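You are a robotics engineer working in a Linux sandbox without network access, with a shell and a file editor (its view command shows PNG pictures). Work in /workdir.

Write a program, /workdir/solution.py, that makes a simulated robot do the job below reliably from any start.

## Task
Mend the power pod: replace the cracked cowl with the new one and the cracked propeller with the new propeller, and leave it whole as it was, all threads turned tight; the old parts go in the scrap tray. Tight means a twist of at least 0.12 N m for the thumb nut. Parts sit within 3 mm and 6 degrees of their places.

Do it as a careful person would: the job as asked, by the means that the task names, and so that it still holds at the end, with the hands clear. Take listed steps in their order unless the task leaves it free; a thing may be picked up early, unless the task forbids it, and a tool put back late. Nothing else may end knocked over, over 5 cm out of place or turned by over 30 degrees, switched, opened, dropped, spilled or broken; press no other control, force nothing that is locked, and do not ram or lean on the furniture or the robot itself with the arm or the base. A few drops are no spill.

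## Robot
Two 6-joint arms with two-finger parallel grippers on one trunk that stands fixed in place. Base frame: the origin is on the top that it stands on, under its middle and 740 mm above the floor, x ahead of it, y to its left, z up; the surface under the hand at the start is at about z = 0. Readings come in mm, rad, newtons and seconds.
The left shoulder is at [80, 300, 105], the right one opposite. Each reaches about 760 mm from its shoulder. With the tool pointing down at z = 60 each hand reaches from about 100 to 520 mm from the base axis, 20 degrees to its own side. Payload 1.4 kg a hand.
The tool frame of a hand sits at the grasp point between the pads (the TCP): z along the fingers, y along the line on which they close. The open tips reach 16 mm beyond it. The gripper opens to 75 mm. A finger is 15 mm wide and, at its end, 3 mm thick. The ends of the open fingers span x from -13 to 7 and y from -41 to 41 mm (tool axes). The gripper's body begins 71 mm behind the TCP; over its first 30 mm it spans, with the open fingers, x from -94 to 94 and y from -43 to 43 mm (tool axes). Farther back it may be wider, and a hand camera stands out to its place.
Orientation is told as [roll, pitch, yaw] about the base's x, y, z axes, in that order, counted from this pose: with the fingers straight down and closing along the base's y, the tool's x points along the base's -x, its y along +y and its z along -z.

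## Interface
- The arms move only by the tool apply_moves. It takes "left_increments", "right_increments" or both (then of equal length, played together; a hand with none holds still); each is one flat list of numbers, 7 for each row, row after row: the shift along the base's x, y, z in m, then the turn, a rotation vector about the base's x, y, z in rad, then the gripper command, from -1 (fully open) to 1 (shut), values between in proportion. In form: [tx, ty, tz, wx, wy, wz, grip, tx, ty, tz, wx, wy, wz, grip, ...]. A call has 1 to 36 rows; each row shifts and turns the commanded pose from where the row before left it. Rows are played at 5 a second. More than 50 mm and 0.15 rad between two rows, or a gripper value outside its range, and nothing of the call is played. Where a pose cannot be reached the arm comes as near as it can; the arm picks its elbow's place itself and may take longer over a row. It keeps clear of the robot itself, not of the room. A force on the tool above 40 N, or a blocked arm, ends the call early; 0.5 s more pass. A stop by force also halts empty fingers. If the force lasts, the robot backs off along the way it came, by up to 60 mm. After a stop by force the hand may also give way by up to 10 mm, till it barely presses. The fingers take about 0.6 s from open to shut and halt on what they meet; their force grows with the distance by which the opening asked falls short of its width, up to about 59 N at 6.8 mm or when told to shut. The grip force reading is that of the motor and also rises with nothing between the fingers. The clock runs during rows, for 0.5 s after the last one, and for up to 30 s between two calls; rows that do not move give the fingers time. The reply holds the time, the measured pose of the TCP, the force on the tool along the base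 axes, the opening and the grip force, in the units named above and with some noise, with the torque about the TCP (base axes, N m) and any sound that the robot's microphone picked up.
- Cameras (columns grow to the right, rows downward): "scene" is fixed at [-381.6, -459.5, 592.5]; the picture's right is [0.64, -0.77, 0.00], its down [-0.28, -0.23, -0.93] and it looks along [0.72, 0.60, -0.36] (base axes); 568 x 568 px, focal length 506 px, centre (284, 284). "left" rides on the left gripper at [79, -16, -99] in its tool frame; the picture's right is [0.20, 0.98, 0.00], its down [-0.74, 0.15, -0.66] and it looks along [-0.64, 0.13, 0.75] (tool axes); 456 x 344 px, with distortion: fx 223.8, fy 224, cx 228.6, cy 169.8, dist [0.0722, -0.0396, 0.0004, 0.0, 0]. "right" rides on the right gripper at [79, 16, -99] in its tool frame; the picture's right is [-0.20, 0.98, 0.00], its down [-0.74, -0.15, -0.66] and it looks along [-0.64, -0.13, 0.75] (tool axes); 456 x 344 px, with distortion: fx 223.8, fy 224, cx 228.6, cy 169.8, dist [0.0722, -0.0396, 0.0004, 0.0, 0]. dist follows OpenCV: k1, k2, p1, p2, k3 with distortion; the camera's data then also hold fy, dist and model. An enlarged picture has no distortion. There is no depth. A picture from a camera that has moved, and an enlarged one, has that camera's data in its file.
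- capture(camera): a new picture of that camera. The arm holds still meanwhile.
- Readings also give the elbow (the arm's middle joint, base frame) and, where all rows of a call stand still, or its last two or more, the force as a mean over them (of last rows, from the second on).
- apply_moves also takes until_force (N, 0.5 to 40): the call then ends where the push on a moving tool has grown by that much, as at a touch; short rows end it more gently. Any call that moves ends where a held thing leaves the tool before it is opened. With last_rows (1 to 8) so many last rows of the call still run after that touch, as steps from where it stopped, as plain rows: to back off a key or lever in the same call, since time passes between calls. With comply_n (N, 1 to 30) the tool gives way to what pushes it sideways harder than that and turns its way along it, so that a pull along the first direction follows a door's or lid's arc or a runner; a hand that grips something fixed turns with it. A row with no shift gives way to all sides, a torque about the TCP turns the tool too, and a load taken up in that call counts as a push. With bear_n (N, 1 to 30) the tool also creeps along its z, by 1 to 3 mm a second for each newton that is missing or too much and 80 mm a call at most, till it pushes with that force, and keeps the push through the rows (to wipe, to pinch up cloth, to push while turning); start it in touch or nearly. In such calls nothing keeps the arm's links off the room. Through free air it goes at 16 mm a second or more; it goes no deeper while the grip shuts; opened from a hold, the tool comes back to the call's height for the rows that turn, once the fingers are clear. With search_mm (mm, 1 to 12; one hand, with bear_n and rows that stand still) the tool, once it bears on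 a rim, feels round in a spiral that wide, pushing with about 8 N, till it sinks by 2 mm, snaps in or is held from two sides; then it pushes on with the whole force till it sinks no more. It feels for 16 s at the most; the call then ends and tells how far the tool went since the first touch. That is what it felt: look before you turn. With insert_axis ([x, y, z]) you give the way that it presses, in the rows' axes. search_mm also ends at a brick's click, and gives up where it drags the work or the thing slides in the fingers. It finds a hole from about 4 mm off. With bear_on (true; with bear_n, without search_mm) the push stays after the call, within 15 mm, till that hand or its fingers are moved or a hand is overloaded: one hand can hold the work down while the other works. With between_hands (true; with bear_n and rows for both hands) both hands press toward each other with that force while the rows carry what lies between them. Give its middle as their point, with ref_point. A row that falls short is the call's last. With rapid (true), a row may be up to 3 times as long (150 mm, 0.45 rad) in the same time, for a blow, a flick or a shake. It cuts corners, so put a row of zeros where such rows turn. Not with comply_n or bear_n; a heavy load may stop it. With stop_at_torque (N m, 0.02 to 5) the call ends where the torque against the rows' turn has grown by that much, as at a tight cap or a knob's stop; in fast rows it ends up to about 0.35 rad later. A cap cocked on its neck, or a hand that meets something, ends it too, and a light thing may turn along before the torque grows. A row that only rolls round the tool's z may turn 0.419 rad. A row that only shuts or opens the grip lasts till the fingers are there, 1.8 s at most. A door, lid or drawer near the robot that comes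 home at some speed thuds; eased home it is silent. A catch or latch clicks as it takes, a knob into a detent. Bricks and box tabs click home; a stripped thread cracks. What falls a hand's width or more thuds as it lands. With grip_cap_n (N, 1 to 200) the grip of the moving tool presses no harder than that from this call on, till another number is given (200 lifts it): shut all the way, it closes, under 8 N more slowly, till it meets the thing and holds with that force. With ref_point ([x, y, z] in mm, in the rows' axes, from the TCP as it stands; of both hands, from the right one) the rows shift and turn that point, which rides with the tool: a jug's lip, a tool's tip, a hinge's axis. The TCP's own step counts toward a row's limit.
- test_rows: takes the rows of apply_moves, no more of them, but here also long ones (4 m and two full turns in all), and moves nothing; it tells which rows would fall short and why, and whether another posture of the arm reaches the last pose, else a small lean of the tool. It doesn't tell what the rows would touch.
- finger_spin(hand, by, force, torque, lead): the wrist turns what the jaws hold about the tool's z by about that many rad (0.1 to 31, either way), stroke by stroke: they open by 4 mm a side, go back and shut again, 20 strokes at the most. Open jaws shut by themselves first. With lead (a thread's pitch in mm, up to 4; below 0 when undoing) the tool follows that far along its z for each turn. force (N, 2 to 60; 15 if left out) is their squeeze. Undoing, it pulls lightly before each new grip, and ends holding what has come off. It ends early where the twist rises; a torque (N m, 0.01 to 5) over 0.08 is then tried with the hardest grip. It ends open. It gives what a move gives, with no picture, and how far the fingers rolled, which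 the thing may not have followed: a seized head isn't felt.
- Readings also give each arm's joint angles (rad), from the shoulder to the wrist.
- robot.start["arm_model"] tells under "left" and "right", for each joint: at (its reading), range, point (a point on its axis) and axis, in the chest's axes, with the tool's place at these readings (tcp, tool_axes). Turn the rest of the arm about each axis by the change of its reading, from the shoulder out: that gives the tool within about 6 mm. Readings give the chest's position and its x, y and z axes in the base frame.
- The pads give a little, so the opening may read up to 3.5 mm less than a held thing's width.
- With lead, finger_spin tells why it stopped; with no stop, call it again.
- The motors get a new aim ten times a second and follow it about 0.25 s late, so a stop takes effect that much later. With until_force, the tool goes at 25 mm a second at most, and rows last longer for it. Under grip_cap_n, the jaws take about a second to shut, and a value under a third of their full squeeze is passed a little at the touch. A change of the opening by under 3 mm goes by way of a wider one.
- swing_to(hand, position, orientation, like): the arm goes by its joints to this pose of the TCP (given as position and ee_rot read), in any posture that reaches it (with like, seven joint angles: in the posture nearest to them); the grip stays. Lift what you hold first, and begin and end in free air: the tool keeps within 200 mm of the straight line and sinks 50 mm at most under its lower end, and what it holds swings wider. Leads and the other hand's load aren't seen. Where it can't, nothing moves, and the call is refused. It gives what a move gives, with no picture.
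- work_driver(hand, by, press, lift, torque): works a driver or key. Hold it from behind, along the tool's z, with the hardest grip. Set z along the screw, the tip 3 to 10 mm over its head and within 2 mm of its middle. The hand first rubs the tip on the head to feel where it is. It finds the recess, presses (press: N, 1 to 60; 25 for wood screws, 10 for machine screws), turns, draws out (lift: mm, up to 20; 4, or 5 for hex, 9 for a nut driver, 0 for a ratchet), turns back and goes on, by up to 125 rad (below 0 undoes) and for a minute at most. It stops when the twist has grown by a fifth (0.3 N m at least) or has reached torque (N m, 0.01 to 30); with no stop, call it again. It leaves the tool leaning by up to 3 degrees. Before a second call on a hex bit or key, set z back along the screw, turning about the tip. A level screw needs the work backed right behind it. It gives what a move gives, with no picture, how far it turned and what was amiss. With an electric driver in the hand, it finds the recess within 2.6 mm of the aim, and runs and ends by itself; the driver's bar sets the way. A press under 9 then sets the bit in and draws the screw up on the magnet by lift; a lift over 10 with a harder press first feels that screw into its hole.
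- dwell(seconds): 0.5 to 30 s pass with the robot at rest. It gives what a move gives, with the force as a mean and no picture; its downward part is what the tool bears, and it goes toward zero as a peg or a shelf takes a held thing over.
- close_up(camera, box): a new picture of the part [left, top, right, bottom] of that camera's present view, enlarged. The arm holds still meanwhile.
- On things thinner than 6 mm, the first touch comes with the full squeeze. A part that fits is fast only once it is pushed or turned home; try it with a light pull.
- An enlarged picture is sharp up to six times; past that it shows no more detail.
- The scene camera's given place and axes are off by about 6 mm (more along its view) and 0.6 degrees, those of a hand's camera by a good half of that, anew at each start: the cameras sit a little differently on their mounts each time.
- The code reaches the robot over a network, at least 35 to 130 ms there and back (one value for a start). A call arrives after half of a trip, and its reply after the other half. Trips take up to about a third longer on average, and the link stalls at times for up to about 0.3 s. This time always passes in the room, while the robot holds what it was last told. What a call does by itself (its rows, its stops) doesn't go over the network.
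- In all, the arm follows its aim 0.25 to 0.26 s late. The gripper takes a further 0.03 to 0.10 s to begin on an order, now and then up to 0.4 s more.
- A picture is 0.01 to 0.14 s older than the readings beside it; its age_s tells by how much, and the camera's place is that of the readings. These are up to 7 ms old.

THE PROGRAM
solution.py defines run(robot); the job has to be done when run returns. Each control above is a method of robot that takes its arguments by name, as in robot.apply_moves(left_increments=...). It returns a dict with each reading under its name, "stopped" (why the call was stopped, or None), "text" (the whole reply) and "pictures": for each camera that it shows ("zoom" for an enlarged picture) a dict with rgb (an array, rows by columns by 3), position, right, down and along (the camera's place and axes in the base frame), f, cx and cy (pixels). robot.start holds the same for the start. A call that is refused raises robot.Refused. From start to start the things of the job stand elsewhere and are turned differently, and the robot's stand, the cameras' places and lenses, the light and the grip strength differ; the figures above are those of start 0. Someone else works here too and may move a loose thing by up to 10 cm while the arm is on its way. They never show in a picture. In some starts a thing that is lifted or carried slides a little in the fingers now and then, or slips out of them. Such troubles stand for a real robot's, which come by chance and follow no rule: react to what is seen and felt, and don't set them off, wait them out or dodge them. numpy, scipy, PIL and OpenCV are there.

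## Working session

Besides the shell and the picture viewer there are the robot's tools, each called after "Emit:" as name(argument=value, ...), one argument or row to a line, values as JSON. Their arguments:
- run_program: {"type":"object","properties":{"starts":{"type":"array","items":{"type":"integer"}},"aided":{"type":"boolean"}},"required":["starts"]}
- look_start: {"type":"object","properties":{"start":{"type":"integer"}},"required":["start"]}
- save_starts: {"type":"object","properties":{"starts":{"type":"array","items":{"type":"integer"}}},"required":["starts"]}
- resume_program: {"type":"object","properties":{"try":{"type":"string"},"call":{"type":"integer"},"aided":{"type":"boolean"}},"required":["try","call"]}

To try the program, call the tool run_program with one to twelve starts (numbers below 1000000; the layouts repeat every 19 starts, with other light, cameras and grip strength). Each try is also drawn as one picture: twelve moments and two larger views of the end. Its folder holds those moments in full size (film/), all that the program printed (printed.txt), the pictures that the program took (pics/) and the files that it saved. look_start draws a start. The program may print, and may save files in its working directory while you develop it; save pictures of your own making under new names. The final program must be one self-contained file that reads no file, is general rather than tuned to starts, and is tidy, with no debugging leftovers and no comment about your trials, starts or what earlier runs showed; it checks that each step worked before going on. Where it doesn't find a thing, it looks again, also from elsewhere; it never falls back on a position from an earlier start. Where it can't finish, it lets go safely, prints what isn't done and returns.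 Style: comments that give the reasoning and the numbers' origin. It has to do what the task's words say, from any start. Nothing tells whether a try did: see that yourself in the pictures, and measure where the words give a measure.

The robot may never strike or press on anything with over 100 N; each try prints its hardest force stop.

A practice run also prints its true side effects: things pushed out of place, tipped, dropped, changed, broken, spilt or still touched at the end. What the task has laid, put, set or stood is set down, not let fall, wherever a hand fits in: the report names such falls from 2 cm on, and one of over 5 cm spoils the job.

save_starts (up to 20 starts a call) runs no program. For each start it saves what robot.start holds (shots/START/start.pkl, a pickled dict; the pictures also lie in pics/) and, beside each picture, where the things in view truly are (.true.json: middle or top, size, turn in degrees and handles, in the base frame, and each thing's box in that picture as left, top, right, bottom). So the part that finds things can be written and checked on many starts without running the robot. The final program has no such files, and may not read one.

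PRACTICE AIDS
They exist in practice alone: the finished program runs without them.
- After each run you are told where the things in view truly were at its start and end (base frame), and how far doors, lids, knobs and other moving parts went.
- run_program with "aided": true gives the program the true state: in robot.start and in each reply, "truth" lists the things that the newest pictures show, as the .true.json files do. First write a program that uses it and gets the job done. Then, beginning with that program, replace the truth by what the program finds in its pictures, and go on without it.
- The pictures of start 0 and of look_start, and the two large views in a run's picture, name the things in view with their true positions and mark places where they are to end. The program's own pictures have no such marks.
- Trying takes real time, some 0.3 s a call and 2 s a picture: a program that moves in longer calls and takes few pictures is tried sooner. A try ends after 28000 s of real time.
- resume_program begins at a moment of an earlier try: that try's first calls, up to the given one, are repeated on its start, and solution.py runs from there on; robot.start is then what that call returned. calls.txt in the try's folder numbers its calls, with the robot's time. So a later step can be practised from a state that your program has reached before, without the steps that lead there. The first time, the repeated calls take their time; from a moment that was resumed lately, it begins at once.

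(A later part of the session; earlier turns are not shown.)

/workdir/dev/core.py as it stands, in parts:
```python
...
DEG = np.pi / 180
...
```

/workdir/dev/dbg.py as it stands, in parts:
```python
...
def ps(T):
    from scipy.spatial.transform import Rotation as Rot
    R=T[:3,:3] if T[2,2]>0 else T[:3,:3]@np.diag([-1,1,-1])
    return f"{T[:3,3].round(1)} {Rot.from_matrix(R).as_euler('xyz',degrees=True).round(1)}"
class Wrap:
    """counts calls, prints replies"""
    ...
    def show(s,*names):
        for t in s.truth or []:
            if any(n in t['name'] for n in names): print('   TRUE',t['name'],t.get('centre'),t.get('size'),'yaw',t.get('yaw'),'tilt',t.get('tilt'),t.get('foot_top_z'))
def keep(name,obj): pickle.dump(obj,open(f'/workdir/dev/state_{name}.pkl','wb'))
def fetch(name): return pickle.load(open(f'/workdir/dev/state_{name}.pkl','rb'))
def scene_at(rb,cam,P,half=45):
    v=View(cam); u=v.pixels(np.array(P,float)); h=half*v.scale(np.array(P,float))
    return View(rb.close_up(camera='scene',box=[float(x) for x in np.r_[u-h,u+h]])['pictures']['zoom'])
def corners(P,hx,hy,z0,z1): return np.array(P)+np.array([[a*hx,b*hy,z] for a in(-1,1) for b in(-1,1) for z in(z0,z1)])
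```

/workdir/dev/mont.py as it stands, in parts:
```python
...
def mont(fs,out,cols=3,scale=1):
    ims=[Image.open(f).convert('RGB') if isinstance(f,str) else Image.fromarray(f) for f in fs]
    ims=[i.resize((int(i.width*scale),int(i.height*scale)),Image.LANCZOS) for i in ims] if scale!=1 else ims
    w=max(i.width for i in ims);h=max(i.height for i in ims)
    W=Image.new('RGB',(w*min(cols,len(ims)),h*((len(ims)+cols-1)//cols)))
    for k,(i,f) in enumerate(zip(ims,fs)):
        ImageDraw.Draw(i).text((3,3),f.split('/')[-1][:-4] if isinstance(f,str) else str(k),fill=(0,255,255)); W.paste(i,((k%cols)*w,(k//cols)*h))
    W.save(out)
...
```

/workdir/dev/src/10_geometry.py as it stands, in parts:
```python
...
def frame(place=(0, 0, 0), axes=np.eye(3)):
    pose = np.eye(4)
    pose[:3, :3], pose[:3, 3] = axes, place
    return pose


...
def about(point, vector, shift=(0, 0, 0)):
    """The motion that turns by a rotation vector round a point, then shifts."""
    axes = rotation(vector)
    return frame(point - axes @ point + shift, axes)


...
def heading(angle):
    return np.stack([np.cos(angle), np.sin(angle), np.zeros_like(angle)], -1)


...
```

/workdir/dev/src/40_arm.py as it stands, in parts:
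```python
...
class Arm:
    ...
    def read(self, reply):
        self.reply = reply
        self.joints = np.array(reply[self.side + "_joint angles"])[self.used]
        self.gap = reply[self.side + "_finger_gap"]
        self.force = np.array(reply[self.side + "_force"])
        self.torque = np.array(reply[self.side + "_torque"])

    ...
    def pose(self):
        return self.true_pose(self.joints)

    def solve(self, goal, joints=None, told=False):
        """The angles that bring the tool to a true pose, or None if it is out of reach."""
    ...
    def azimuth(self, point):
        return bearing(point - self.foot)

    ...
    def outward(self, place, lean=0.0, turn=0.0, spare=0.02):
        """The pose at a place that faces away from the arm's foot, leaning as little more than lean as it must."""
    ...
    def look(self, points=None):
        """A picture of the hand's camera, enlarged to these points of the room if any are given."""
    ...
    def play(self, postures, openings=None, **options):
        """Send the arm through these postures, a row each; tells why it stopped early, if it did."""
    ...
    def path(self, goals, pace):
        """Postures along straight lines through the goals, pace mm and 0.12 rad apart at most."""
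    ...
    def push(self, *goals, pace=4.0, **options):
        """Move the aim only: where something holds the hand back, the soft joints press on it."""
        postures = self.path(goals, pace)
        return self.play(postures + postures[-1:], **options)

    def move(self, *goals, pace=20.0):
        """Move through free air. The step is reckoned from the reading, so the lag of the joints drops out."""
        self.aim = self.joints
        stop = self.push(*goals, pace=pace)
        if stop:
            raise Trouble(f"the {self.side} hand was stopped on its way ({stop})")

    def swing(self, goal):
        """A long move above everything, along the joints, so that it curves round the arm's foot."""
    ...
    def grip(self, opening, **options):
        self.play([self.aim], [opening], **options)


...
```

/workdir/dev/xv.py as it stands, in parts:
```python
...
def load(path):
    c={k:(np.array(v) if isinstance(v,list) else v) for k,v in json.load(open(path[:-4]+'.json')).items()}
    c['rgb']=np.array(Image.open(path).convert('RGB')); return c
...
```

```bash
cd /workdir; python3 -c "
import json
for t in json.load(open('shots/1/pics/000_scene.true.json'))['things']: print(t)
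" | cut -c1-400
cat > solution.py <<'EOF'
import sys; sys.path.insert(0,'/workdir/dev')
from dbg import *
def run(robot):
    arm,stand,sc=fetch('a'); rb=arm.robot=Wrap(robot,14,True)
    P=stand[:3,3]; pics=[]
    g=arm.outward(P+Z*127); print(ps(g))
    arm.move(arm.outward(P+Z*175)); arm.move(g,pace=10); print(ps(arm.pose)); arm.move(g); print(ps(arm.pose))
    pics.append(arm.look().rgb)
    arm.grip(0); print(ps(arm.pose))
    pics.append(arm.look().rgb); pics.append(scene_at(rb,sc,P+Z*110,70).rgb)
    g=arm.pose; arm.aim=arm.joints
    for dz in (3,6,9,12,16,20):
        arm.push(frame(Z*dz)@g); print(dz,ps(arm.pose))
    pics.append(arm.look().rgb);pics.append(scene_at(rb,sc,P+Z*110,70).rgb); rb.show('cone','nut','washer','backpl')
    keep('b',(arm,stand,sc)); print('calls',rb.n)
    mont([p.astype(np.uint8) for p in pics],'m.png',3,0.8)
EOF
cat dev/mont.py
```

```text
{'name': 'new cowl', 'centre': [417.0, 441.0, 26.0], 'size': [57.0, 57.0, 51.0], 'yaw': -155.0, 'tilt': 0, 'foot_top_z': [0.0, 51.0], 'box': [215, 287, 245, 323]}
{'name': 'spinner backplate', 'centre': [367.0, 305.0, 95.0], 'size': [46.0, 46.0, 8.0], 'yaw': -90.0, 'tilt': 0, 'foot_top_z': [91.0, 99.0], 'box': [290, 267, 314, 278]}
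{'name': 'new propeller', 'centre': [253.0, 534.0, 20.0], 'size': [196.0, 19.0, 9.0], 'yaw': -77.0, 'tilt': 0, 'foot_top_z': [15.0, 24.0], 'box': [202, 358, 276, 442]}
{'name': 'spinner cone', 'centre': [367.0, 305.0, 124.0], 'size': [45.0, 46.0, 50.0], 'yaw': -90.0, 'tilt': 0, 'foot_top_z': [99.0, 149.0], 'box': [290, 248, 315, 276]}
{'name': 'cracked cowl', 'centre': [367.0, 305.0, 62.0], 'size': [57.0, 57.0, 51.0], 'yaw': -90.0, 'tilt': 0, 'foot_top_z': [36.0, 87.0], 'box': [287, 266, 317, 295]}
{'name': 'cracked propeller', 'centre': [367.0, 305.0, 103.0], 'size': [196.0, 19.0, 9.0], 'yaw': -90.0, 'tilt': 0, 'foot_top_z': [99.0, 108.0], 'box': [260, 241, 337, 293]}
{'name': 'scrap', 'top': [483.0, 133.0, 4.0], 'size': [144.0, 244.0], 'yaw': -98.0}
{'name': 'red plug', 'centre': [434.0, -275.0, 6.0], 'size': [11.0, 11.0, 50.0], 'yaw': -90.0, 'tilt': 90, 'foot_top_z': [0.0, 11.0], 'box': [468, 130, 484, 144]}
{'name': 'orange plug', 'centre': [430.0, -330.0, 6.0], 'size': [12.0, 12.0, 42.0], 'yaw': -90.0, 'tilt': 90, 'foot_top_z': [0.0, 12.0], 'box': [485, 121, 500, 133]}
{'name': 'red plug', 'centre': [434.0, -215.0, 6.0], 'size': [11.0, 11.0, 50.0], 'yaw': -90.0, 'tilt': 90, 'foot_top_z': [0.0, 11.0], 'box': [450, 142, 466, 156]}
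{'name': 'red lead', 'centre': [313.0, -245.0, 3.0], 'corners': [[236.0, -265.0, 2.0], [411.0, -275.0, 6.0], [411.0, -215.0, 6.0], [236.0, -225.0, 2.0]], 'top_z': 6.0, 'box': [465, 142, 539, 203]}
{'name': 'black plug', 'centre': [434.0, -160.0, 6.0], 'size': [11.0, 11.0, 50.0], 'yaw': -90.0, 'tilt': 90, 'foot_top_z': [0.0, 11.0], 'box': [433, 153, 450, 167]}
{'name': 'scrap tray', 'centre': [483.0, 133.0, 15.0], 'size': [150.0, 250.0, 30.0], 'yaw': -98.0, 'tilt': 0, 'foot_top_z': [0.0, 30.0], 'box': [299, 189, 391, 266]}
{'name': 'black lead', 'centre': [313.0, -130.0, 3.0], 'corners': [[236.0, -150.0, 2.0], [411.0, -160.0, 6.0], [411.0, -100.0, 6.0], [236.0, -110.0, 2.0]], 'top_z': 6.0, 'box': [430, 166, 504, 229]}
{'name': 'black plug', 'centre': [434.0, -100.0, 6.0], 'size': [11.0, 11.0, 50.0], 'yaw': -90.0, 'tilt': 90, 'foot_top_z': [0.0, 11.0], 'box': [415, 165, 431, 180]}
{'name': 'leaflet', 'centre': [657.0, 460.0, 133.0], 'size': [420.0, 193.0, 265.0], 'yaw': -93.0, 'tilt': 0, 'foot_top_z': [0.0, 265.0], 'box': [0, 81, 266, 317]}
import sys,glob
from PIL import Image,ImageDraw
def mont(fs,out,cols=3,scale=1):
    ims=[Image.open(f).convert('RGB') if isinstance(f,str) else Image.fromarray(f) for f in fs]
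    ims=[i.resize((int(i.width*scale),int(i.height*scale)),Image.LANCZOS) for i in ims] if scale!=1 else ims
    w=max(i.width for i in ims);h=max(i.height for i in ims)
    W=Image.new('RGB',(w*min(cols,len(ims)),h*((len(ims)+cols-1)//cols)))
    for k,(i,f) in enumerate(zip(ims,fs)):
        ImageDraw.Draw(i).text((3,3),f.split('/')[-1][:-4] if isinstance(f,str) else str(k),fill=(0,255,255)); W.paste(i,((k%cols)*w,(k//cols)*h))
    W.save(out)
if __name__=='__main__':
    cols=int(sys.argv[1]); scale=float(sys.argv[2]); mont(sys.argv[3:],'/tmp/m.png',cols,scale)
```

Emit:
resume_program(
  try="009_start1",
  call=14,
  aided=true,
)

```text
start 1: the program ran to its end; ended at 30 s after 15 calls; force stops 0; side effects: pp cone is still touched; picture: runs/010_start1/film.png
truly, at the start (base frame, mm): new cowl middle [417.0, 441.0, 26.0], turned -155.0 degrees; spinner backplate middle [367.0, 305.0, 95.0], turned -90.0 degrees; new propeller middle [253.0, 534.0, 20.0], turned -77.0 degrees; spinner cone middle [367.0, 305.0, 124.0], turned -90.0 degrees; cracked cowl middle [367.0, 305.0, 62.0], turned -90.0 degrees; cracked propeller middle [367.0, 305.0, 103.0], turned -90.0 degrees; scrap top [483.0, 133.0, 4.0], turned -98.0 degrees; red plug middle [434.0, -275.0, 6.0], turned -90.0 degrees; orange plug middle [430.0, -330.0, 6.0], turned -90.0 degrees; red plug middle [434.0, -215.0, 6.0], turned -90.0 degrees; red lead middle [313.0, -245.0, 3.0]; black plug middle [434.0, -160.0, 6.0], turned -90.0 degrees; scrap tray middle [483.0, 133.0, 15.0], turned -98.0 degrees; black lead middle [313.0, -130.0, 3.0]; black plug middle [434.0, -100.0, 6.0], turned -90.0 degrees; leaflet middle [657.0, 460.0, 133.0], turned -93.0 degrees
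truly, at the end (base frame, mm): new cowl middle [417.0, 441.0, 26.0], turned -155.0 degrees; spinner backplate middle [367.0, 305.0, 95.0], turned -90.0 degrees; new propeller middle [253.0, 534.0, 20.0], turned -77.0 degrees; spinner cone middle [368.0, 305.0, 142.0], turned -90.0 degrees; cracked cowl middle [367.0, 305.0, 62.0], turned -90.0 degrees; cracked propeller middle [367.0, 305.0, 103.0], turned -90.0 degrees; scrap top [483.0, 133.0, 4.0], turned -98.0 degrees; red plug middle [434.0, -275.0, 6.0], turned -90.0 degrees; orange plug middle [430.0, -330.0, 6.0], turned -90.0 degrees; red plug middle [434.0, -215.0, 6.0], turned -90.0 degrees; red lead middle [313.0, -245.0, 3.0]; black plug middle [434.0, -160.0, 6.0], turned -90.0 degrees; black lead middle [313.0, -130.0, 3.0]; black plug middle [434.0, -100.0, 6.0], turned -90.0 degrees; scrap tray middle [483.0, 133.0, 15.0], turned -98.0 degrees; propeller rest middle [253.0, 534.0, 12.0], turned -77.0 degrees
[367. 305. 127.] [0. 0. 1.]
#15 apply 18.6 [366.7, 304.2, 173.4] F [-1.6, -0.8, -0.8] T [0.03, -0.04, 0.0] gap 74.8 0.0  
#16 apply 20.4 [365.3, 304.2, 126.8] F [0.3, 0.4, 0.8] T [0.0, 0.04, -0.03] gap 74.8 0.2  
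[365.  304.8 128.7] [-0.2  0.   1.1]
#17 apply 21.4 [367.9, 304.2, 123.4] F [-0.8, 0.0, 0.2] T [0.01, 0.03, -0.01] gap 74.8 0.0  
[367.4 304.3 125.9] [-0.2  0.2  1. ]
#19 apply 23.3 [368.6, 303.7, 122.7] F [-1.2, 0.1, -0.5] T [0.03, 0.0, -0.01] gap 43.6 56.9  {'heard': 'pop'}
[368.7 304.2 125.3] [-0.3  0.3  1. ]
#22 apply 24.5 [368.6, 304.2, 123.4] F [-0.9, -0.6, 0.1] T [0.02, -0.13, 0.02] gap 43.6 56.4  
3 [368.4 304.9 125.8] [-0.2  0.3  1.1]
#23 apply 25.5 [369.5, 304.2, 128.2] F [-0.6, -0.1, -0.1] T [0.0, -0.03, -0.01] gap 43.6 57.3  
6 [369.6 304.9 130.8] [-0.2  0.1  1.1]
#24 apply 26.5 [370.6, 304.6, 131.5] F [4.6, 0.0, 1.2] T [-0.04, 0.04, -0.03] gap 43.6 57.0  
9 [370.3 305.3 133.9] [-0.1 -0.2  1.1]
#25 apply 27.6 [369.5, 304.7, 132.6] F [-0.7, 0.8, -1.3] T [0.04, -0.01, 0.04] gap 43.6 56.7  
12 [369.2 305.  135.3] [-0.2  0.1  1. ]
#26 apply 28.8 [369.1, 304.2, 135.9] F [-0.5, 0.1, -1.4] T [0.0, -0.06, 0.0] gap 43.6 56.6  
16 [368.7 305.  138.4] [-0.2  0.1  1. ]
#27 apply 30.0 [369.2, 304.3, 141.1] F [-0.2, -0.7, -1.0] T [0.03, -0.03, 0.0] gap 43.6 56.8  
20 [369.4 305.  143.3] [-0.2 -0.1  1. ]
   TRUE spinner backplate [367.0, 305.0, 95.0] [46.0, 46.0, 8.0] yaw -90.0 tilt 0 [91.0, 99.0]
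   TRUE spinner cone [368.0, 305.0, 142.0] [45.0, 46.0, 50.0] yaw -90.0 tilt 1 [117.0, 167.0]
calls 29
```

View /workdir/runs/010_start1/m.png

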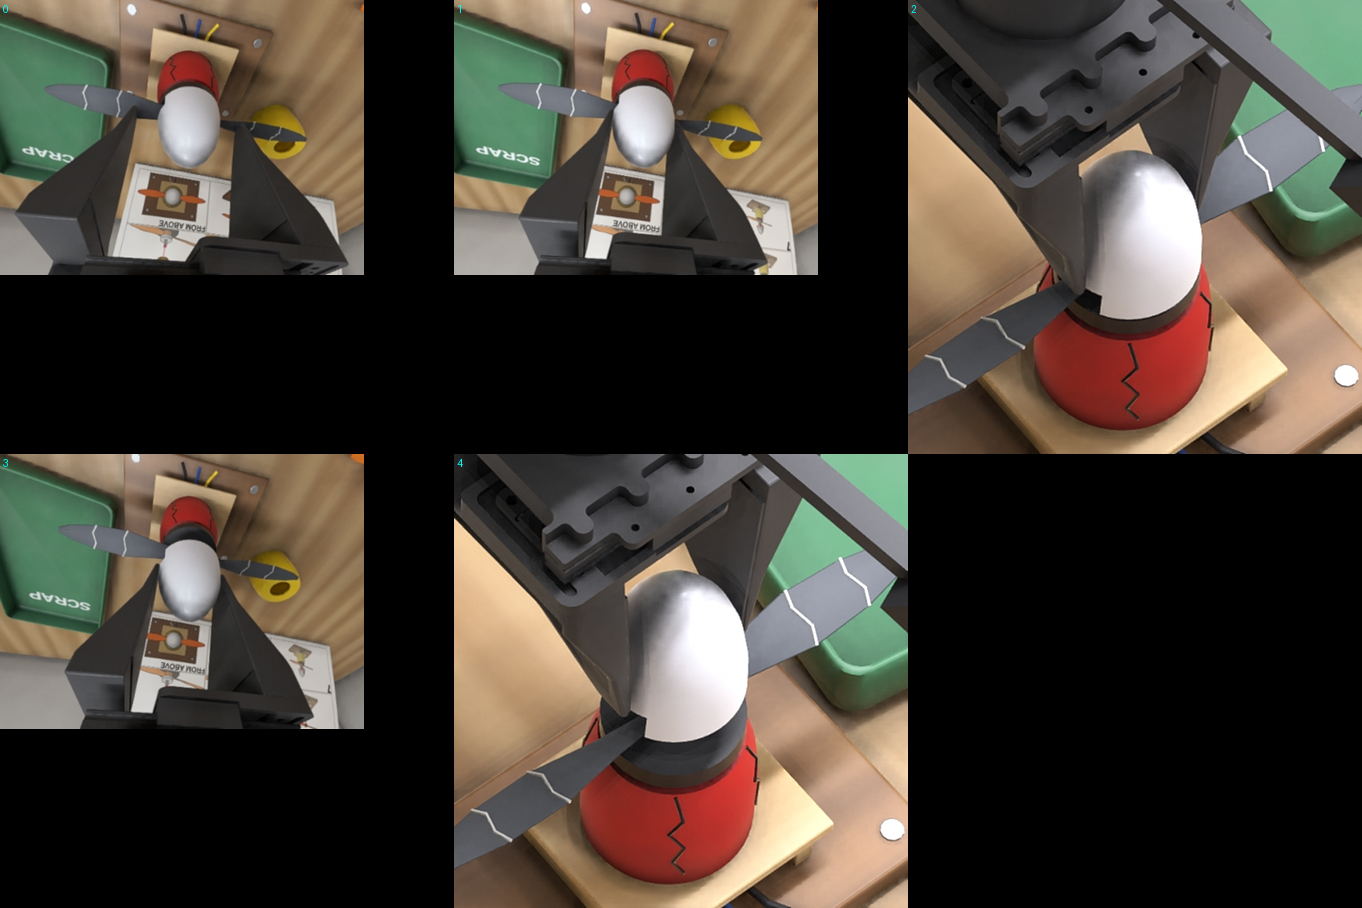

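```bash
cd /workdir; cat > solution.py <<'EOF'
import sys; sys.path.insert(0,'/workdir/dev')
from dbg import *
def run(robot):
    arm,stand,sc=fetch('b'); rb=arm.robot=Wrap(robot,29,False)
    P=stand[:3,3]; pics=[]
    arm.move(arm.outward(P+Z*160),pace=6)
    pics.append(scene_at(rb,sc,P+Z*130,50).rgb)
    arm.move(arm.outward(P+Z*175),pace=6)
    Q=np.array([230,380,0.])
    arm.swing(arm.outward(Q+Z*170)); 
    arm.move(arm.outward(Q+Z*40)); 
    rb.loud=True
    arm.push(arm.outward(Q+Z*23),pace=3); print(ps(arm.pose))
    arm.grip(75); arm.move(arm.outward(Q+Z*120)); rb.loud=False
    e=heading(arm.azimuth(P)); views=[]
    arm.move(arm.outward(Q+Z*180))
    for i,(back,z,lean,turn) in enumerate([(40,160,0,0),(-10,165,10,0),(70,125,0,0),(20,160,0,60),(20,160,0,-60)]):
        arm.move(arm.outward(P-back*e+Z*z,lean*DEG,turn*DEG))
        v=arm.look(corners(P,16,16,95,135)); pics.append(v.rgb); views.append(v)
        views.append(arm.look(corners(P,60,80,0,100)))
    rb.show('cone','nut','washer','backpl','shaft','motor')
    arm.move(arm.outward(P-90*e+Z*200))
    v=scene_at(rb,sc,P+Z*112,25); pics.append(v.rgb); views.append(v);  rb.show('cone','nut','washer','backpl','shaft','motor')
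    keep('c',(arm,stand,sc)); print('calls',rb.n); pickle.dump(views,open('views.pkl','wb'))
    mont([p.astype(np.uint8) for p in pics[1:6]]+[pics[6][112:456,56:512].astype(np.uint8)],'m.png',3,1)
EOF
```

```text
(no output)
```

Emit:
resume_program(
  try="010_start1",
  call=29,
  aided=true,
)

```text
start 1: the program ran to its end; ended at 60 s after 26 calls; force stops 0; side effects: none; picture: runs/011_start1/film.png
truly, at the start (base frame, mm): new cowl middle [417.0, 441.0, 26.0], turned -155.0 degrees; spinner backplate middle [367.0, 305.0, 95.0], turned -90.0 degrees; new propeller middle [253.0, 534.0, 20.0], turned -77.0 degrees; spinner cone middle [367.0, 305.0, 124.0], turned -90.0 degrees; cracked cowl middle [367.0, 305.0, 62.0], turned -90.0 degrees; cracked propeller middle [367.0, 305.0, 103.0], turned -90.0 degrees; scrap top [483.0, 133.0, 4.0], turned -98.0 degrees; red plug middle [434.0, -275.0, 6.0], turned -90.0 degrees; orange plug middle [430.0, -330.0, 6.0], turned -90.0 degrees; red plug middle [434.0, -215.0, 6.0], turned -90.0 degrees; red lead middle [313.0, -245.0, 3.0]; black plug middle [434.0, -160.0, 6.0], turned -90.0 degrees; scrap tray middle [483.0, 133.0, 15.0], turned -98.0 degrees; black lead middle [313.0, -130.0, 3.0]; black plug middle [434.0, -100.0, 6.0], turned -90.0 degrees; leaflet middle [657.0, 460.0, 133.0], turned -93.0 degrees
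truly, at the end (base frame, mm): new cowl middle [417.0, 441.0, 26.0], turned -155.0 degrees; spinner backplate middle [367.0, 305.0, 95.0], turned -90.0 degrees; new propeller middle [253.0, 534.0, 20.0], turned -77.0 degrees; thick washer middle [367.0, 305.0, 111.0], turned -90.0 degrees; thumb nut middle [367.0, 305.0, 119.0], turned -90.0 degrees; spinner cone middle [228.0, 382.0, 25.0], turned -66.0 degrees; cracked cowl middle [367.0, 305.0, 62.0], turned -90.0 degrees; cracked propeller middle [367.0, 305.0, 103.0], turned -90.0 degrees; scrap top [483.0, 133.0, 4.0], turned -98.0 degrees; red plug middle [434.0, -275.0, 6.0], turned -90.0 degrees; orange plug middle [430.0, -330.0, 6.0], turned -90.0 degrees; red plug middle [434.0, -215.0, 6.0], turned -90.0 degrees; red lead middle [313.0, -245.0, 3.0]; black plug middle [434.0, -160.0, 6.0], turned -90.0 degrees; black lead middle [313.0, -130.0, 3.0]; black plug middle [434.0, -100.0, 6.0], turned -90.0 degrees
#35 apply 39.5 [228.7, 382.3, 24.8] F [0.1, -0.6, -1.3] T [0.07, -0.1, -0.05] gap 43.8 57.0  
[230.3 380.8  25.8] [-0.   0.  25.3]
#36 apply 40.5 [228.8, 383.1, 24.6] F [-0.1, 0.0, -0.2] T [0.01, -0.02, 0.03] gap 74.6 0.1  
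#37 apply 42.4 [229.8, 383.5, 114.0] F [3.2, 0.5, -0.2] T [0.01, -0.09, 0.04] gap 74.6 0.0  
   TRUE spinner backplate [367.0, 305.0, 95.0] [46.0, 46.0, 8.0] yaw -90.0 tilt 0 [91.0, 99.0]
   TRUE thick washer [367.0, 305.0, 111.0] [23.0, 23.0, 6.0] yaw -90.0 tilt 0 [108.0, 114.0]
   TRUE thumb nut [367.0, 305.0, 119.0] [22.0, 22.0, 11.0] yaw -90.0 tilt 0 [114.0, 125.0]
   TRUE spinner cone [228.0, 382.0, 25.0] [45.0, 46.0, 50.0] yaw -66.0 tilt 0 [0.0, 50.0]
   TRUE spinner backplate [367.0, 305.0, 95.0] [46.0, 46.0, 8.0] yaw -90.0 tilt 0 [91.0, 99.0]
   TRUE thick washer [367.0, 305.0, 111.0] [23.0, 23.0, 6.0] yaw -90.0 tilt 0 [108.0, 114.0]
   TRUE thumb nut [367.0, 305.0, 119.0] [22.0, 22.0, 11.0] yaw -90.0 tilt 0 [114.0, 125.0]
   TRUE spinner cone [228.0, 382.0, 25.0] [45.0, 46.0, 50.0] yaw -66.0 tilt 0 [0.0, 50.0]
calls 55
```

View /workdir/runs/011_start1/m.png

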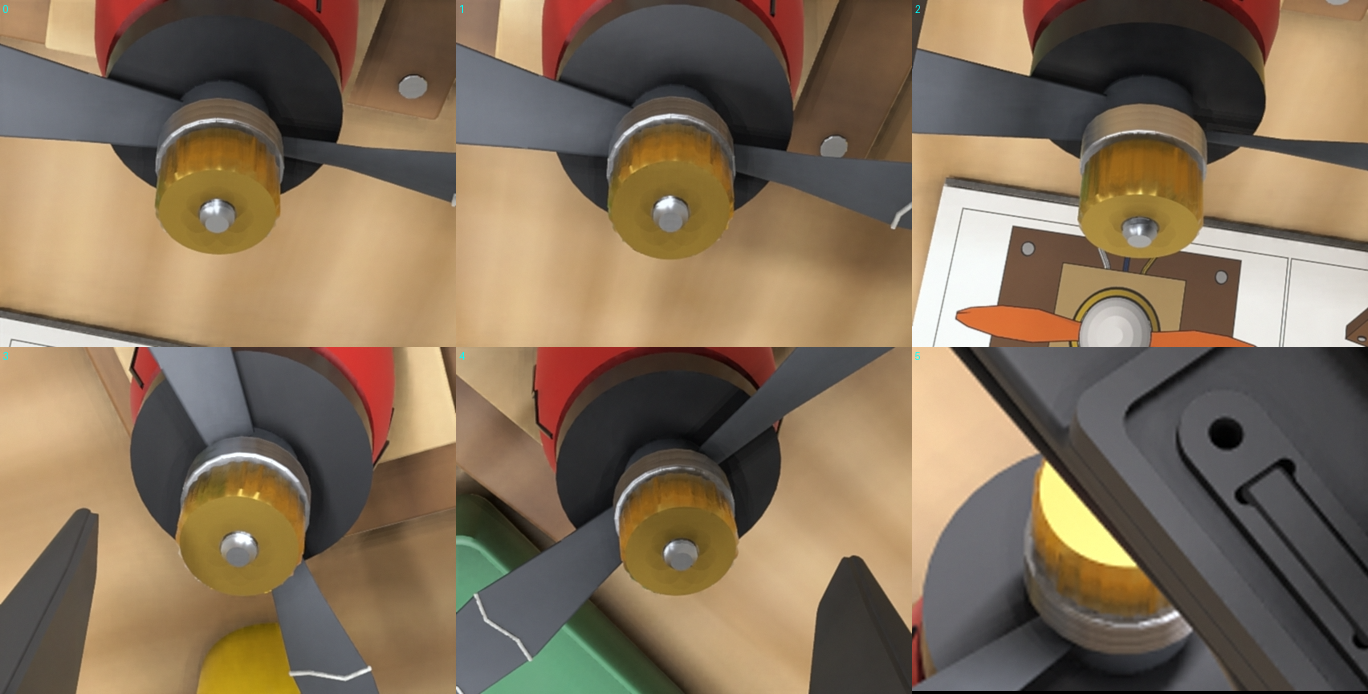

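```bash
cd /workdir; cat > solution.py <<'EOF'
import sys; sys.path.insert(0,'/workdir/dev')
from dbg import *
def run(robot):
    arm,stand,sc=fetch('c'); rb=arm.robot=Wrap(robot,55,False)
    P=stand[:3,3]; pics=[]
    arm.move(arm.outward(P+Z*160)); arm.grip(34)
    g=arm.outward(P+Z*131.5); arm.move(g,pace=8); arm.move(g); print(ps(arm.pose))
    rb.loud=True
    pics.append(arm.look(corners(P,30,30,95,135)).rgb)
    for k in range(3):
        r=rb.finger_spin(hand='left',by=-6.283,force=30,lead=-1.0); arm.read(r); print(r['text'][-400:] if k==0 else '', ps(arm.pose))
        pics.append(arm.look(corners(P,30,30,95,135)).rgb); rb.show('nut','cracked prop','washer','backp')
    keep('d',(arm,stand,sc)); print('calls',rb.n)
    mont([p.astype(np.uint8) for p in pics],'m.png',2,1)
EOF
```

```text
(no output)
```

Emit:
resume_program(
  try="011_start1",
  call=55,
  aided=true,
)

```text
start 1: the program ran to its end; ended at 277 s after 11 calls; force stops 0; side effects: none; picture: runs/012_start1/film.png
truly, at the start (base frame, mm): new cowl middle [417.0, 441.0, 26.0], turned -155.0 degrees; spinner backplate middle [367.0, 305.0, 95.0], turned -90.0 degrees; new propeller middle [253.0, 534.0, 20.0], turned -77.0 degrees; spinner cone middle [367.0, 305.0, 124.0], turned -90.0 degrees; cracked cowl middle [367.0, 305.0, 62.0], turned -90.0 degrees; cracked propeller middle [367.0, 305.0, 103.0], turned -90.0 degrees; scrap top [483.0, 133.0, 4.0], turned -98.0 degrees; red plug middle [434.0, -275.0, 6.0], turned -90.0 degrees; orange plug middle [430.0, -330.0, 6.0], turned -90.0 degrees; red plug middle [434.0, -215.0, 6.0], turned -90.0 degrees; red lead middle [313.0, -245.0, 3.0]; black plug middle [434.0, -160.0, 6.0], turned -90.0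 degrees; scrap tray middle [483.0, 133.0, 15.0], turned -98.0 degrees; black lead middle [313.0, -130.0, 3.0]; black plug middle [434.0, -100.0, 6.0], turned -90.0 degrees; leaflet middle [657.0, 460.0, 133.0], turned -93.0 degrees
truly, at the end (base frame, mm): new cowl middle [417.0, 441.0, 26.0], turned -155.0 degrees; spinner backplate middle [367.0, 304.0, 95.0], turned -88.0 degrees; new propeller middle [253.0, 534.0, 20.0], turned -77.0 degrees; thick washer middle [367.0, 305.0, 111.0], turned -20.0 degrees; thumb nut middle [367.0, 305.0, 120.0], turned -23.0 degrees; spinner cone middle [228.0, 382.0, 25.0], turned -66.0 degrees; cracked cowl middle [367.0, 305.0, 62.0], turned -90.0 degrees; cracked propeller middle [367.0, 304.0, 103.0], turned -71.0 degrees; scrap top [483.0, 133.0, 4.0], turned -98.0 degrees; red plug middle [434.0, -275.0, 6.0], turned -90.0 degrees; orange plug middle [430.0, -330.0, 6.0], turned -90.0 degrees; red plug middle [434.0, -215.0, 6.0], turned -90.0 degrees; red lead middle [313.0, -245.0, 3.0]; black plug middle [434.0, -160.0, 6.0], turned -90.0 degrees; black lead middle [313.0, -130.0, 3.0]; black plug middle [434.0, -100.0, 6.0], turned -90.0 degrees
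[367.6 304.6 130.9] [0.2 0.1 1.2]
#61 finge 140.1 [367.4, 307.8, 122.9] F [0.3, 0.7, 0.6] T [0.0, 0.0, -0.02] gap 74.6 0.0  {'fingers rolled': -1.798, 'strokes': 5}
 0.033, 0.0]
right_force: [0.0, 0.3, -0.2]
right_mean force: [0.03, -0.15, -0.06]
right_torque: [0.01, -0.04, 0.01]
right_finger_gap: 75.2
right_gripper_force: 0.2
right_joint angles: [0.007, 0.468, 0.0, 1.25, 1.456, 1.562, 0.007]
right_elbow: [200.2, -296.6, 339.7]
chest position: [-0.1, -0.2, 104.9]
chest axes: [[1.0, 0.0, 0.0], [0.0, 1.0, 0.0], [0.0, 0.0, 1.0]]
fingers rolled: -1.798
strokes: 5 [366.5 305.8 123.8] [  0.8  -0.1 125.3]
   TRUE spinner backplate [367.0, 305.0, 95.0] [46.0, 46.0, 8.0] yaw -90.0 tilt 0 [91.0, 99.0]
   TRUE thick washer [367.0, 306.0, 111.0] [23.0, 23.0, 6.0] yaw -9.0 tilt 0 [108.0, 114.0]
   TRUE thumb nut [367.0, 305.0, 120.0] [22.0, 22.0, 11.0] yaw -22.0 tilt 0 [114.0, 125.0]
   TRUE cracked propeller [367.0, 306.0, 103.0] [196.0, 19.0, 9.0] yaw -87.0 tilt 0 [99.0, 108.0]
#63 finge 207.3 [365.7, 310.3, 115.1] F [-0.3, 0.1, -0.3] T [-0.04, 0.02, 0.0] gap 74.7 0.1  {'fingers rolled': -0.052, 'strokes': 3}
 [364.4 308.2 116.6] [  1.8   0.  126.3]
   TRUE spinner backplate [367.0, 305.0, 95.0] [46.0, 46.0, 8.0] yaw -90.0 tilt 0 [91.0, 99.0]
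   TRUE thick washer [367.0, 306.0, 111.0] [23.0, 23.0, 6.0] yaw -14.0 tilt 0 [108.0, 114.0]
   TRUE thumb nut [367.0, 305.0, 120.0] [22.0, 22.0, 11.0] yaw -23.0 tilt 0 [114.0, 125.0]
   TRUE cracked propeller [366.0, 305.0, 103.0] [196.0, 19.0, 9.0] yaw -81.0 tilt 0 [99.0, 108.0]
#65 finge 276.9 [363.1, 314.0, 109.9] F [1.2, 0.0, 0.5] T [0.03, -0.01, 0.04] gap 74.7 0.1  {'fingers rolled': -0.052, 'strokes': 3}
 [362.1 311.7 111.4] [  1.5   0.6 127.3]
   TRUE spinner backplate [367.0, 304.0, 95.0] [46.0, 46.0, 8.0] yaw -88.0 tilt 0 [91.0, 99.0]
   TRUE thick washer [367.0, 305.0, 111.0] [23.0, 23.0, 6.0] yaw -20.0 tilt 0 [108.0, 114.0]
   TRUE thumb nut [367.0, 305.0, 120.0] [22.0, 22.0, 11.0] yaw -23.0 tilt 0 [114.0, 125.0]
   TRUE cracked propeller [367.0, 304.0, 103.0] [196.0, 19.0, 9.0] yaw -71.0 tilt 0 [99.0, 108.0]
calls 66
```

```bash
cd /workdir; ls runs/012_start1 runs/012_start1/film; cat runs/012_start1/calls.txt | tail -12; python3 dev/mont.py 4 0.6 runs/012_start1/film/*0[1-8]*.png 2>&1 | tail -1
```

```text
runs/012_start1:
calls.txt
film
film.png
m.png
pics
printed.txt
solution.py

runs/012_start1/film:
00_30s.png
01_35s.png
02_41s.png
03_46s.png
04_53s.png
05_60s.png
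06_60s.png
07_66s.png
08_140s.png
09_207s.png
10_277s.png
11_277s.png
55 60.3 s close_up
56 62.1 s apply_moves
57 63.1 s apply_moves
58 64.7 s apply_moves
59 65.7 s apply_moves
60 65.8 s close_up
61 140.1 s finger_spin
62 140.2 s close_up
63 207.3 s finger_spin
64 207.4 s close_up
65 276.9 s finger_spin
66 277.0 s close_up
```

View /workdir/runs/012_start1/m.png

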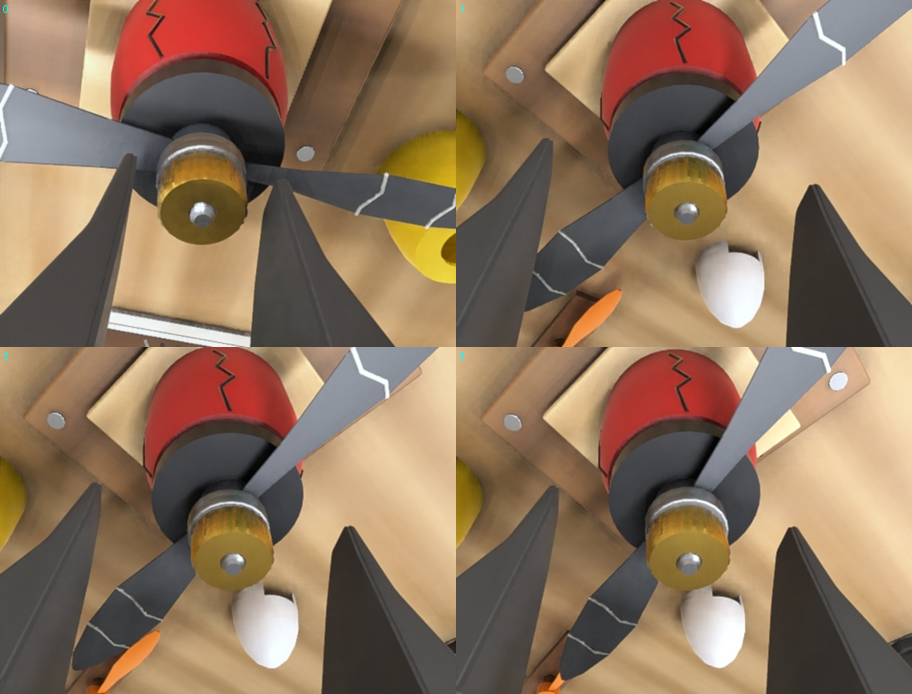

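```bash
cd /workdir; cat > solution.py <<'EOF'
import sys; sys.path.insert(0,'/workdir/dev')
from dbg import *
def postures(arm,goals):
    out=[];j=arm.aim
    for g in goals:
        j=arm.solve(g,j); assert j is not None; out.append(j)
    return out
def run(robot):
    arm,stand,sc=fetch('c'); rb=arm.robot=Wrap(robot,55,False)
    P=stand[:3,3]; pics=[]
    arm.move(arm.outward(P+Z*160)); arm.grip(32)
    g0=arm.outward(P+Z*131.5); S=90*DEG
    at=lambda a,dz: about(P,a*Z,Z*dz)@g0
    arm.move(at(-S,25)); arm.move(at(-S,0),pace=8); arm.move(at(-S,0)); print(ps(arm.pose))
    pitch=1.0; z=0
    for k in range(10):
        an=np.linspace(-S,S,23)
        q=postures(arm,[at(a,z+pitch*(a+S)/2/np.pi) for a in an]); z+=pitch*S/np.pi
        arm.play([arm.aim]+q+q[-1:],[17]*25); t=rb.last
        print(k,ps(arm.pose),arm.force,arm.torque,arm.gap,t['left_gripper_force'],t['time_s'])
        v=arm.look(corners(P,20,20,105,140)); rb.show('nut')
        if k%3==0: pics.append(v.rgb)
        q=postures(arm,[at(a,z) for a in an[::-1]])
        arm.play([arm.aim]+q+q[-1:],[32]*25)
    rb.show('nut','cracked prop','washer','backp')
    keep('d',(arm,stand,sc,z)); print('calls',rb.n)
    mont([p.astype(np.uint8) for p in pics],'m.png',2,1)
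EOF
```

```text
(no output)
```

Emit:
resume_program(
  try="011_start1",
  call=55,
  aided=true,
)

```text
start 1: the program ran to its end; ended at 188 s after 35 calls; force stops 0; side effects: none; picture: runs/013_start1/film.png
truly, at the start (base frame, mm): new cowl middle [417.0, 441.0, 26.0], turned -155.0 degrees; spinner backplate middle [367.0, 305.0, 95.0], turned -90.0 degrees; new propeller middle [253.0, 534.0, 20.0], turned -77.0 degrees; spinner cone middle [367.0, 305.0, 124.0], turned -90.0 degrees; cracked cowl middle [367.0, 305.0, 62.0], turned -90.0 degrees; cracked propeller middle [367.0, 305.0, 103.0], turned -90.0 degrees; scrap top [483.0, 133.0, 4.0], turned -98.0 degrees; red plug middle [434.0, -275.0, 6.0], turned -90.0 degrees; orange plug middle [430.0, -330.0, 6.0], turned -90.0 degrees; red plug middle [434.0, -215.0, 6.0], turned -90.0 degrees; red lead middle [313.0, -245.0, 3.0]; black plug middle [434.0, -160.0, 6.0], turned -90.0 degrees; scrap tray middle [483.0, 133.0, 15.0], turned -98.0 degrees; black lead middle [313.0, -130.0, 3.0]; black plug middle [434.0, -100.0, 6.0], turned -90.0 degrees; leaflet middle [657.0, 460.0, 133.0], turned -93.0 degrees
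truly, at the end (base frame, mm): new cowl middle [417.0, 441.0, 26.0], turned -155.0 degrees; spinner backplate middle [367.0, 305.0, 95.0], turned -90.0 degrees; new propeller middle [253.0, 534.0, 20.0], turned -77.0 degrees; thick washer middle [367.0, 305.0, 111.0], turned -90.0 degrees; thumb nut middle [367.0, 305.0, 124.0], turned -113.0 degrees; spinner cone middle [228.0, 382.0, 25.0], turned -66.0 degrees; cracked cowl middle [367.0, 305.0, 62.0], turned -90.0 degrees; cracked propeller middle [367.0, 305.0, 103.0], turned -90.0 degrees; scrap top [483.0, 133.0, 4.0], turned -98.0 degrees; red plug middle [434.0, -275.0, 6.0], turned -90.0 degrees; orange plug middle [430.0, -330.0, 6.0], turned -90.0 degrees; red plug middle [434.0, -215.0, 6.0], turned -90.0 degrees; red lead middle [313.0, -245.0, 3.0]; black plug middle [434.0, -160.0, 6.0], turned -90.0 degrees; black lead middle [313.0, -130.0, 3.0]; black plug middle [434.0, -100.0, 6.0], turned -90.0 degrees
[366.4 305.  132.1] [  0.1  -0.  -89.2]
0 [367.2 304.8 133.4] [ 0.7 -0.3 90. ] [0.5 0.5 1.7] [ 0.1   0.04 -0.07] 20.8 38.4 75.2
   TRUE thumb nut [367.0, 305.0, 120.0] [22.0, 22.0, 11.0] yaw 89.0 tilt 0 [114.0, 125.0]
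1 [367.4 303.9 132.7] [ 1.  -0.  89.9] [0.7 0.5 0.6] [ 0.06 -0.09  0.  ] 20.3 38.1 87.1
   TRUE thumb nut [367.0, 305.0, 120.0] [22.0, 22.0, 11.0] yaw -93.0 tilt 0 [115.0, 126.0]
2 [367.6 303.9 134.5] [ 0.8 -0.  90.1] [0.8 0.6 1.1] [ 0.   -0.17 -0.04] 20.6 32.7 99.1
   TRUE thumb nut [367.0, 305.0, 121.0] [22.0, 22.0, 11.0] yaw 85.0 tilt 0 [115.0, 126.0]
3 [367.1 303.8 134.1] [ 0.8 -0.  90. ] [-2.2  0.3  0. ] [ 0.02 -0.1  -0.05] 20.3 37.5 110.8
   TRUE thumb nut [367.0, 305.0, 121.0] [22.0, 22.0, 11.0] yaw -97.0 tilt 0 [116.0, 127.0]
4 [367.4 303.4 135. ] [ 0.9  0.2 89.6] [ 0.3 -0.6 -0.5] [ 0.02 -0.31 -0.03] 20.5 37.3 122.8
   TRUE thumb nut [367.0, 305.0, 122.0] [22.0, 22.0, 11.0] yaw 81.0 tilt 0 [116.0, 127.0]
5 [367.2 304.5 134.4] [ 0.6 -0.3 90.1] [ 2.  -0.7  0.8] [ 0.01  0.04 -0.03] 20.2 32.4 134.8
   TRUE thumb nut [367.0, 305.0, 122.0] [22.0, 22.0, 11.0] yaw -101.0 tilt 0 [117.0, 128.0]
6 [367.5 302.8 135.9] [ 0.7  0.1 89.7] [4.7 2.1 1.3] [-0.01 -0.03 -0.11] 20.0 31.0 146.9
   TRUE thumb nut [367.0, 305.0, 123.0] [22.0, 22.0, 11.0] yaw 76.0 tilt 0 [117.0, 128.0]
7 [367.2 302.7 136. ] [ 0.7  0.1 90.1] [ 2.  -0.9  1.8] [-0.01 -0.15  0.02] 19.2 28.6 158.5
   TRUE thumb nut [367.0, 305.0, 123.0] [22.0, 22.0, 11.0] yaw -111.0 tilt 0 [118.0, 129.0]
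8 [367.6 304.1 137.6] [ 0.6 -0.  90. ] [ 1.4 -0.1  2. ] [ 0.08  0.18 -0.05] 19.7 22.4 170.2
   TRUE thumb nut [367.0, 305.0, 124.0] [22.0, 22.0, 11.0] yaw 68.0 tilt 0 [118.0, 129.0]
9 [367.2 303.5 138.6] [ 0.5 -0.2 90.2] [6.3 0.5 3.3] [0.08 0.25 0.02] 19.2 26.2 182.2
   TRUE thumb nut [367.0, 305.0, 124.0] [22.0, 22.0, 11.0] yaw -113.0 tilt 0 [119.0, 130.0]
   TRUE spinner backplate [367.0, 305.0, 95.0] [46.0, 46.0, 8.0] yaw -90.0 tilt 0 [91.0, 99.0]
   TRUE thick washer [367.0, 305.0, 111.0] [23.0, 23.0, 6.0] yaw -90.0 tilt 0 [108.0, 114.0]
   TRUE thumb nut [367.0, 305.0, 124.0] [22.0, 22.0, 11.0] yaw -113.0 tilt 0 [119.0, 130.0]
   TRUE cracked propeller [367.0, 305.0, 103.0] [196.0, 19.0, 9.0] yaw -90.0 tilt 0 [99.0, 108.0]
calls 90
```

```bash
cd /workdir; cat > solution.py <<'EOF'
import sys; sys.path.insert(0,'/workdir/dev')
from dbg import *
import time
def postures(arm,goals):
    out=[];j=arm.aim
    for g in goals:
        j=arm.solve(g,j); assert j is not None; out.append(j)
    return out
def run(robot):
    arm,stand,sc,z=fetch('d'); rb=arm.robot=Wrap(robot,90,False)
    P=stand[:3,3]; pics=[]
    g0=arm.outward(P+Z*131.5); S=100*DEG
    at=lambda a,dz: about(P,a*Z,Z*dz)@g0
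    z=4.5
    arm.push(at(-S,z))
    pitch=1.0
    for k in range(20):
        an=np.linspace(-S,S,10); t0=time.time()
        q=postures(arm,[at(a,z+pitch*(a+S)/2/np.pi) for a in an]+[at(S,z+5)]); z+=pitch*S/np.pi
        arm.play([q[0]]+q[1:]+q[-1:],[16]*12,rapid=True); t=rb.last
        print(k,round(131.5+z,1),ps(arm.pose),arm.force,arm.gap,t['left_gripper_force'],t['time_s'],round(time.time()-t0,1))
        if k%2==1 or k>8: v=arm.look(corners(P,20,20,105,140)); rb.show('nut'); pics.append(v.rgb)
        if arm.pose[2,3]>131.5+z+3: break
        q=postures(arm,[at(a,z) for a in an[::-1]])
        arm.play([q[0],q[0]]+q[1:]+q[-1:],[16]+[32]*11,rapid=True)
    rb.show('nut','cracked prop','washer','backp')
    keep('e',(arm,stand,sc,z)); print('calls',rb.n)
    mont([p.astype(np.uint8) for p in pics[-4:]],'m.png',2,1)
EOF
```

```text
(no output)
```

Emit:
resume_program(
  try="013_start1",
  call=90,
  aided=true,
)

```text
start 1: the program ran to its end; ended at 199 s after 5 calls; force stops 0; side effects: pp nut is still touched; picture: runs/014_start1/film.png
truly, at the start (base frame, mm): new cowl middle [417.0, 441.0, 26.0], turned -155.0 degrees; spinner backplate middle [367.0, 305.0, 95.0], turned -90.0 degrees; new propeller middle [253.0, 534.0, 20.0], turned -77.0 degrees; spinner cone middle [367.0, 305.0, 124.0], turned -90.0 degrees; cracked cowl middle [367.0, 305.0, 62.0], turned -90.0 degrees; cracked propeller middle [367.0, 305.0, 103.0], turned -90.0 degrees; scrap top [483.0, 133.0, 4.0], turned -98.0 degrees; red plug middle [434.0, -275.0, 6.0], turned -90.0 degrees; orange plug middle [430.0, -330.0, 6.0], turned -90.0 degrees; red plug middle [434.0, -215.0, 6.0], turned -90.0 degrees; red lead middle [313.0, -245.0, 3.0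]; black plug middle [434.0, -160.0, 6.0], turned -90.0 degrees; scrap tray middle [483.0, 133.0, 15.0], turned -98.0 degrees; black lead middle [313.0, -130.0, 3.0]; black plug middle [434.0, -100.0, 6.0], turned -90.0 degrees; leaflet middle [657.0, 460.0, 133.0], turned -93.0 degrees
truly, at the end (base frame, mm): new cowl middle [417.0, 441.0, 26.0], turned -155.0 degrees; spinner backplate middle [367.0, 305.0, 95.0], turned -90.0 degrees; new propeller middle [253.0, 534.0, 20.0], turned -77.0 degrees; thick washer middle [367.0, 305.0, 111.0], turned -90.0 degrees; thumb nut middle [367.0, 306.0, 128.0], turned -76.0 degrees; spinner cone middle [228.0, 382.0, 25.0], turned -66.0 degrees; cracked cowl middle [367.0, 305.0, 62.0], turned -90.0 degrees; cracked propeller middle [367.0, 305.0, 103.0], turned -90.0 degrees; scrap top [483.0, 133.0, 4.0], turned -98.0 degrees; red plug middle [434.0, -275.0, 6.0], turned -90.0 degrees; orange plug middle [430.0, -330.0, 6.0], turned -90.0 degrees; red plug middle [434.0, -215.0, 6.0], turned -90.0 degrees; red lead middle [313.0, -245.0, 3.0]; black plug middle [434.0, -160.0, 6.0], turned -90.0 degrees; black lead middle [313.0, -130.0, 3.0]; black plug middle [434.0, -100.0, 6.0], turned -90.0 degrees
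0 136.6 [366.7 304.2 137. ] [ 1.  -0.4 99.9] [-0.8 -0.1 -4.6] 19.8 37.9 192.7 3.2
1 137.1 [367.8 304.1 140.7] [  0.7  -0.1 100.3] [ 1.1 -0.3  0.1] 20.3 44.6 199.1 3.3
   TRUE thumb nut [367.0, 306.0, 128.0] [22.0, 22.0, 11.0] yaw -76.0 tilt 0 [123.0, 134.0]
   TRUE spinner backplate [367.0, 305.0, 95.0] [46.0, 46.0, 8.0] yaw -90.0 tilt 0 [91.0, 99.0]
   TRUE thick washer [367.0, 305.0, 111.0] [23.0, 23.0, 6.0] yaw -90.0 tilt 0 [108.0, 114.0]
   TRUE thumb nut [367.0, 306.0, 128.0] [22.0, 22.0, 11.0] yaw -76.0 tilt 0 [123.0, 134.0]
   TRUE cracked propeller [367.0, 305.0, 103.0] [196.0, 19.0, 9.0] yaw -90.0 tilt 0 [99.0, 108.0]
calls 95
```

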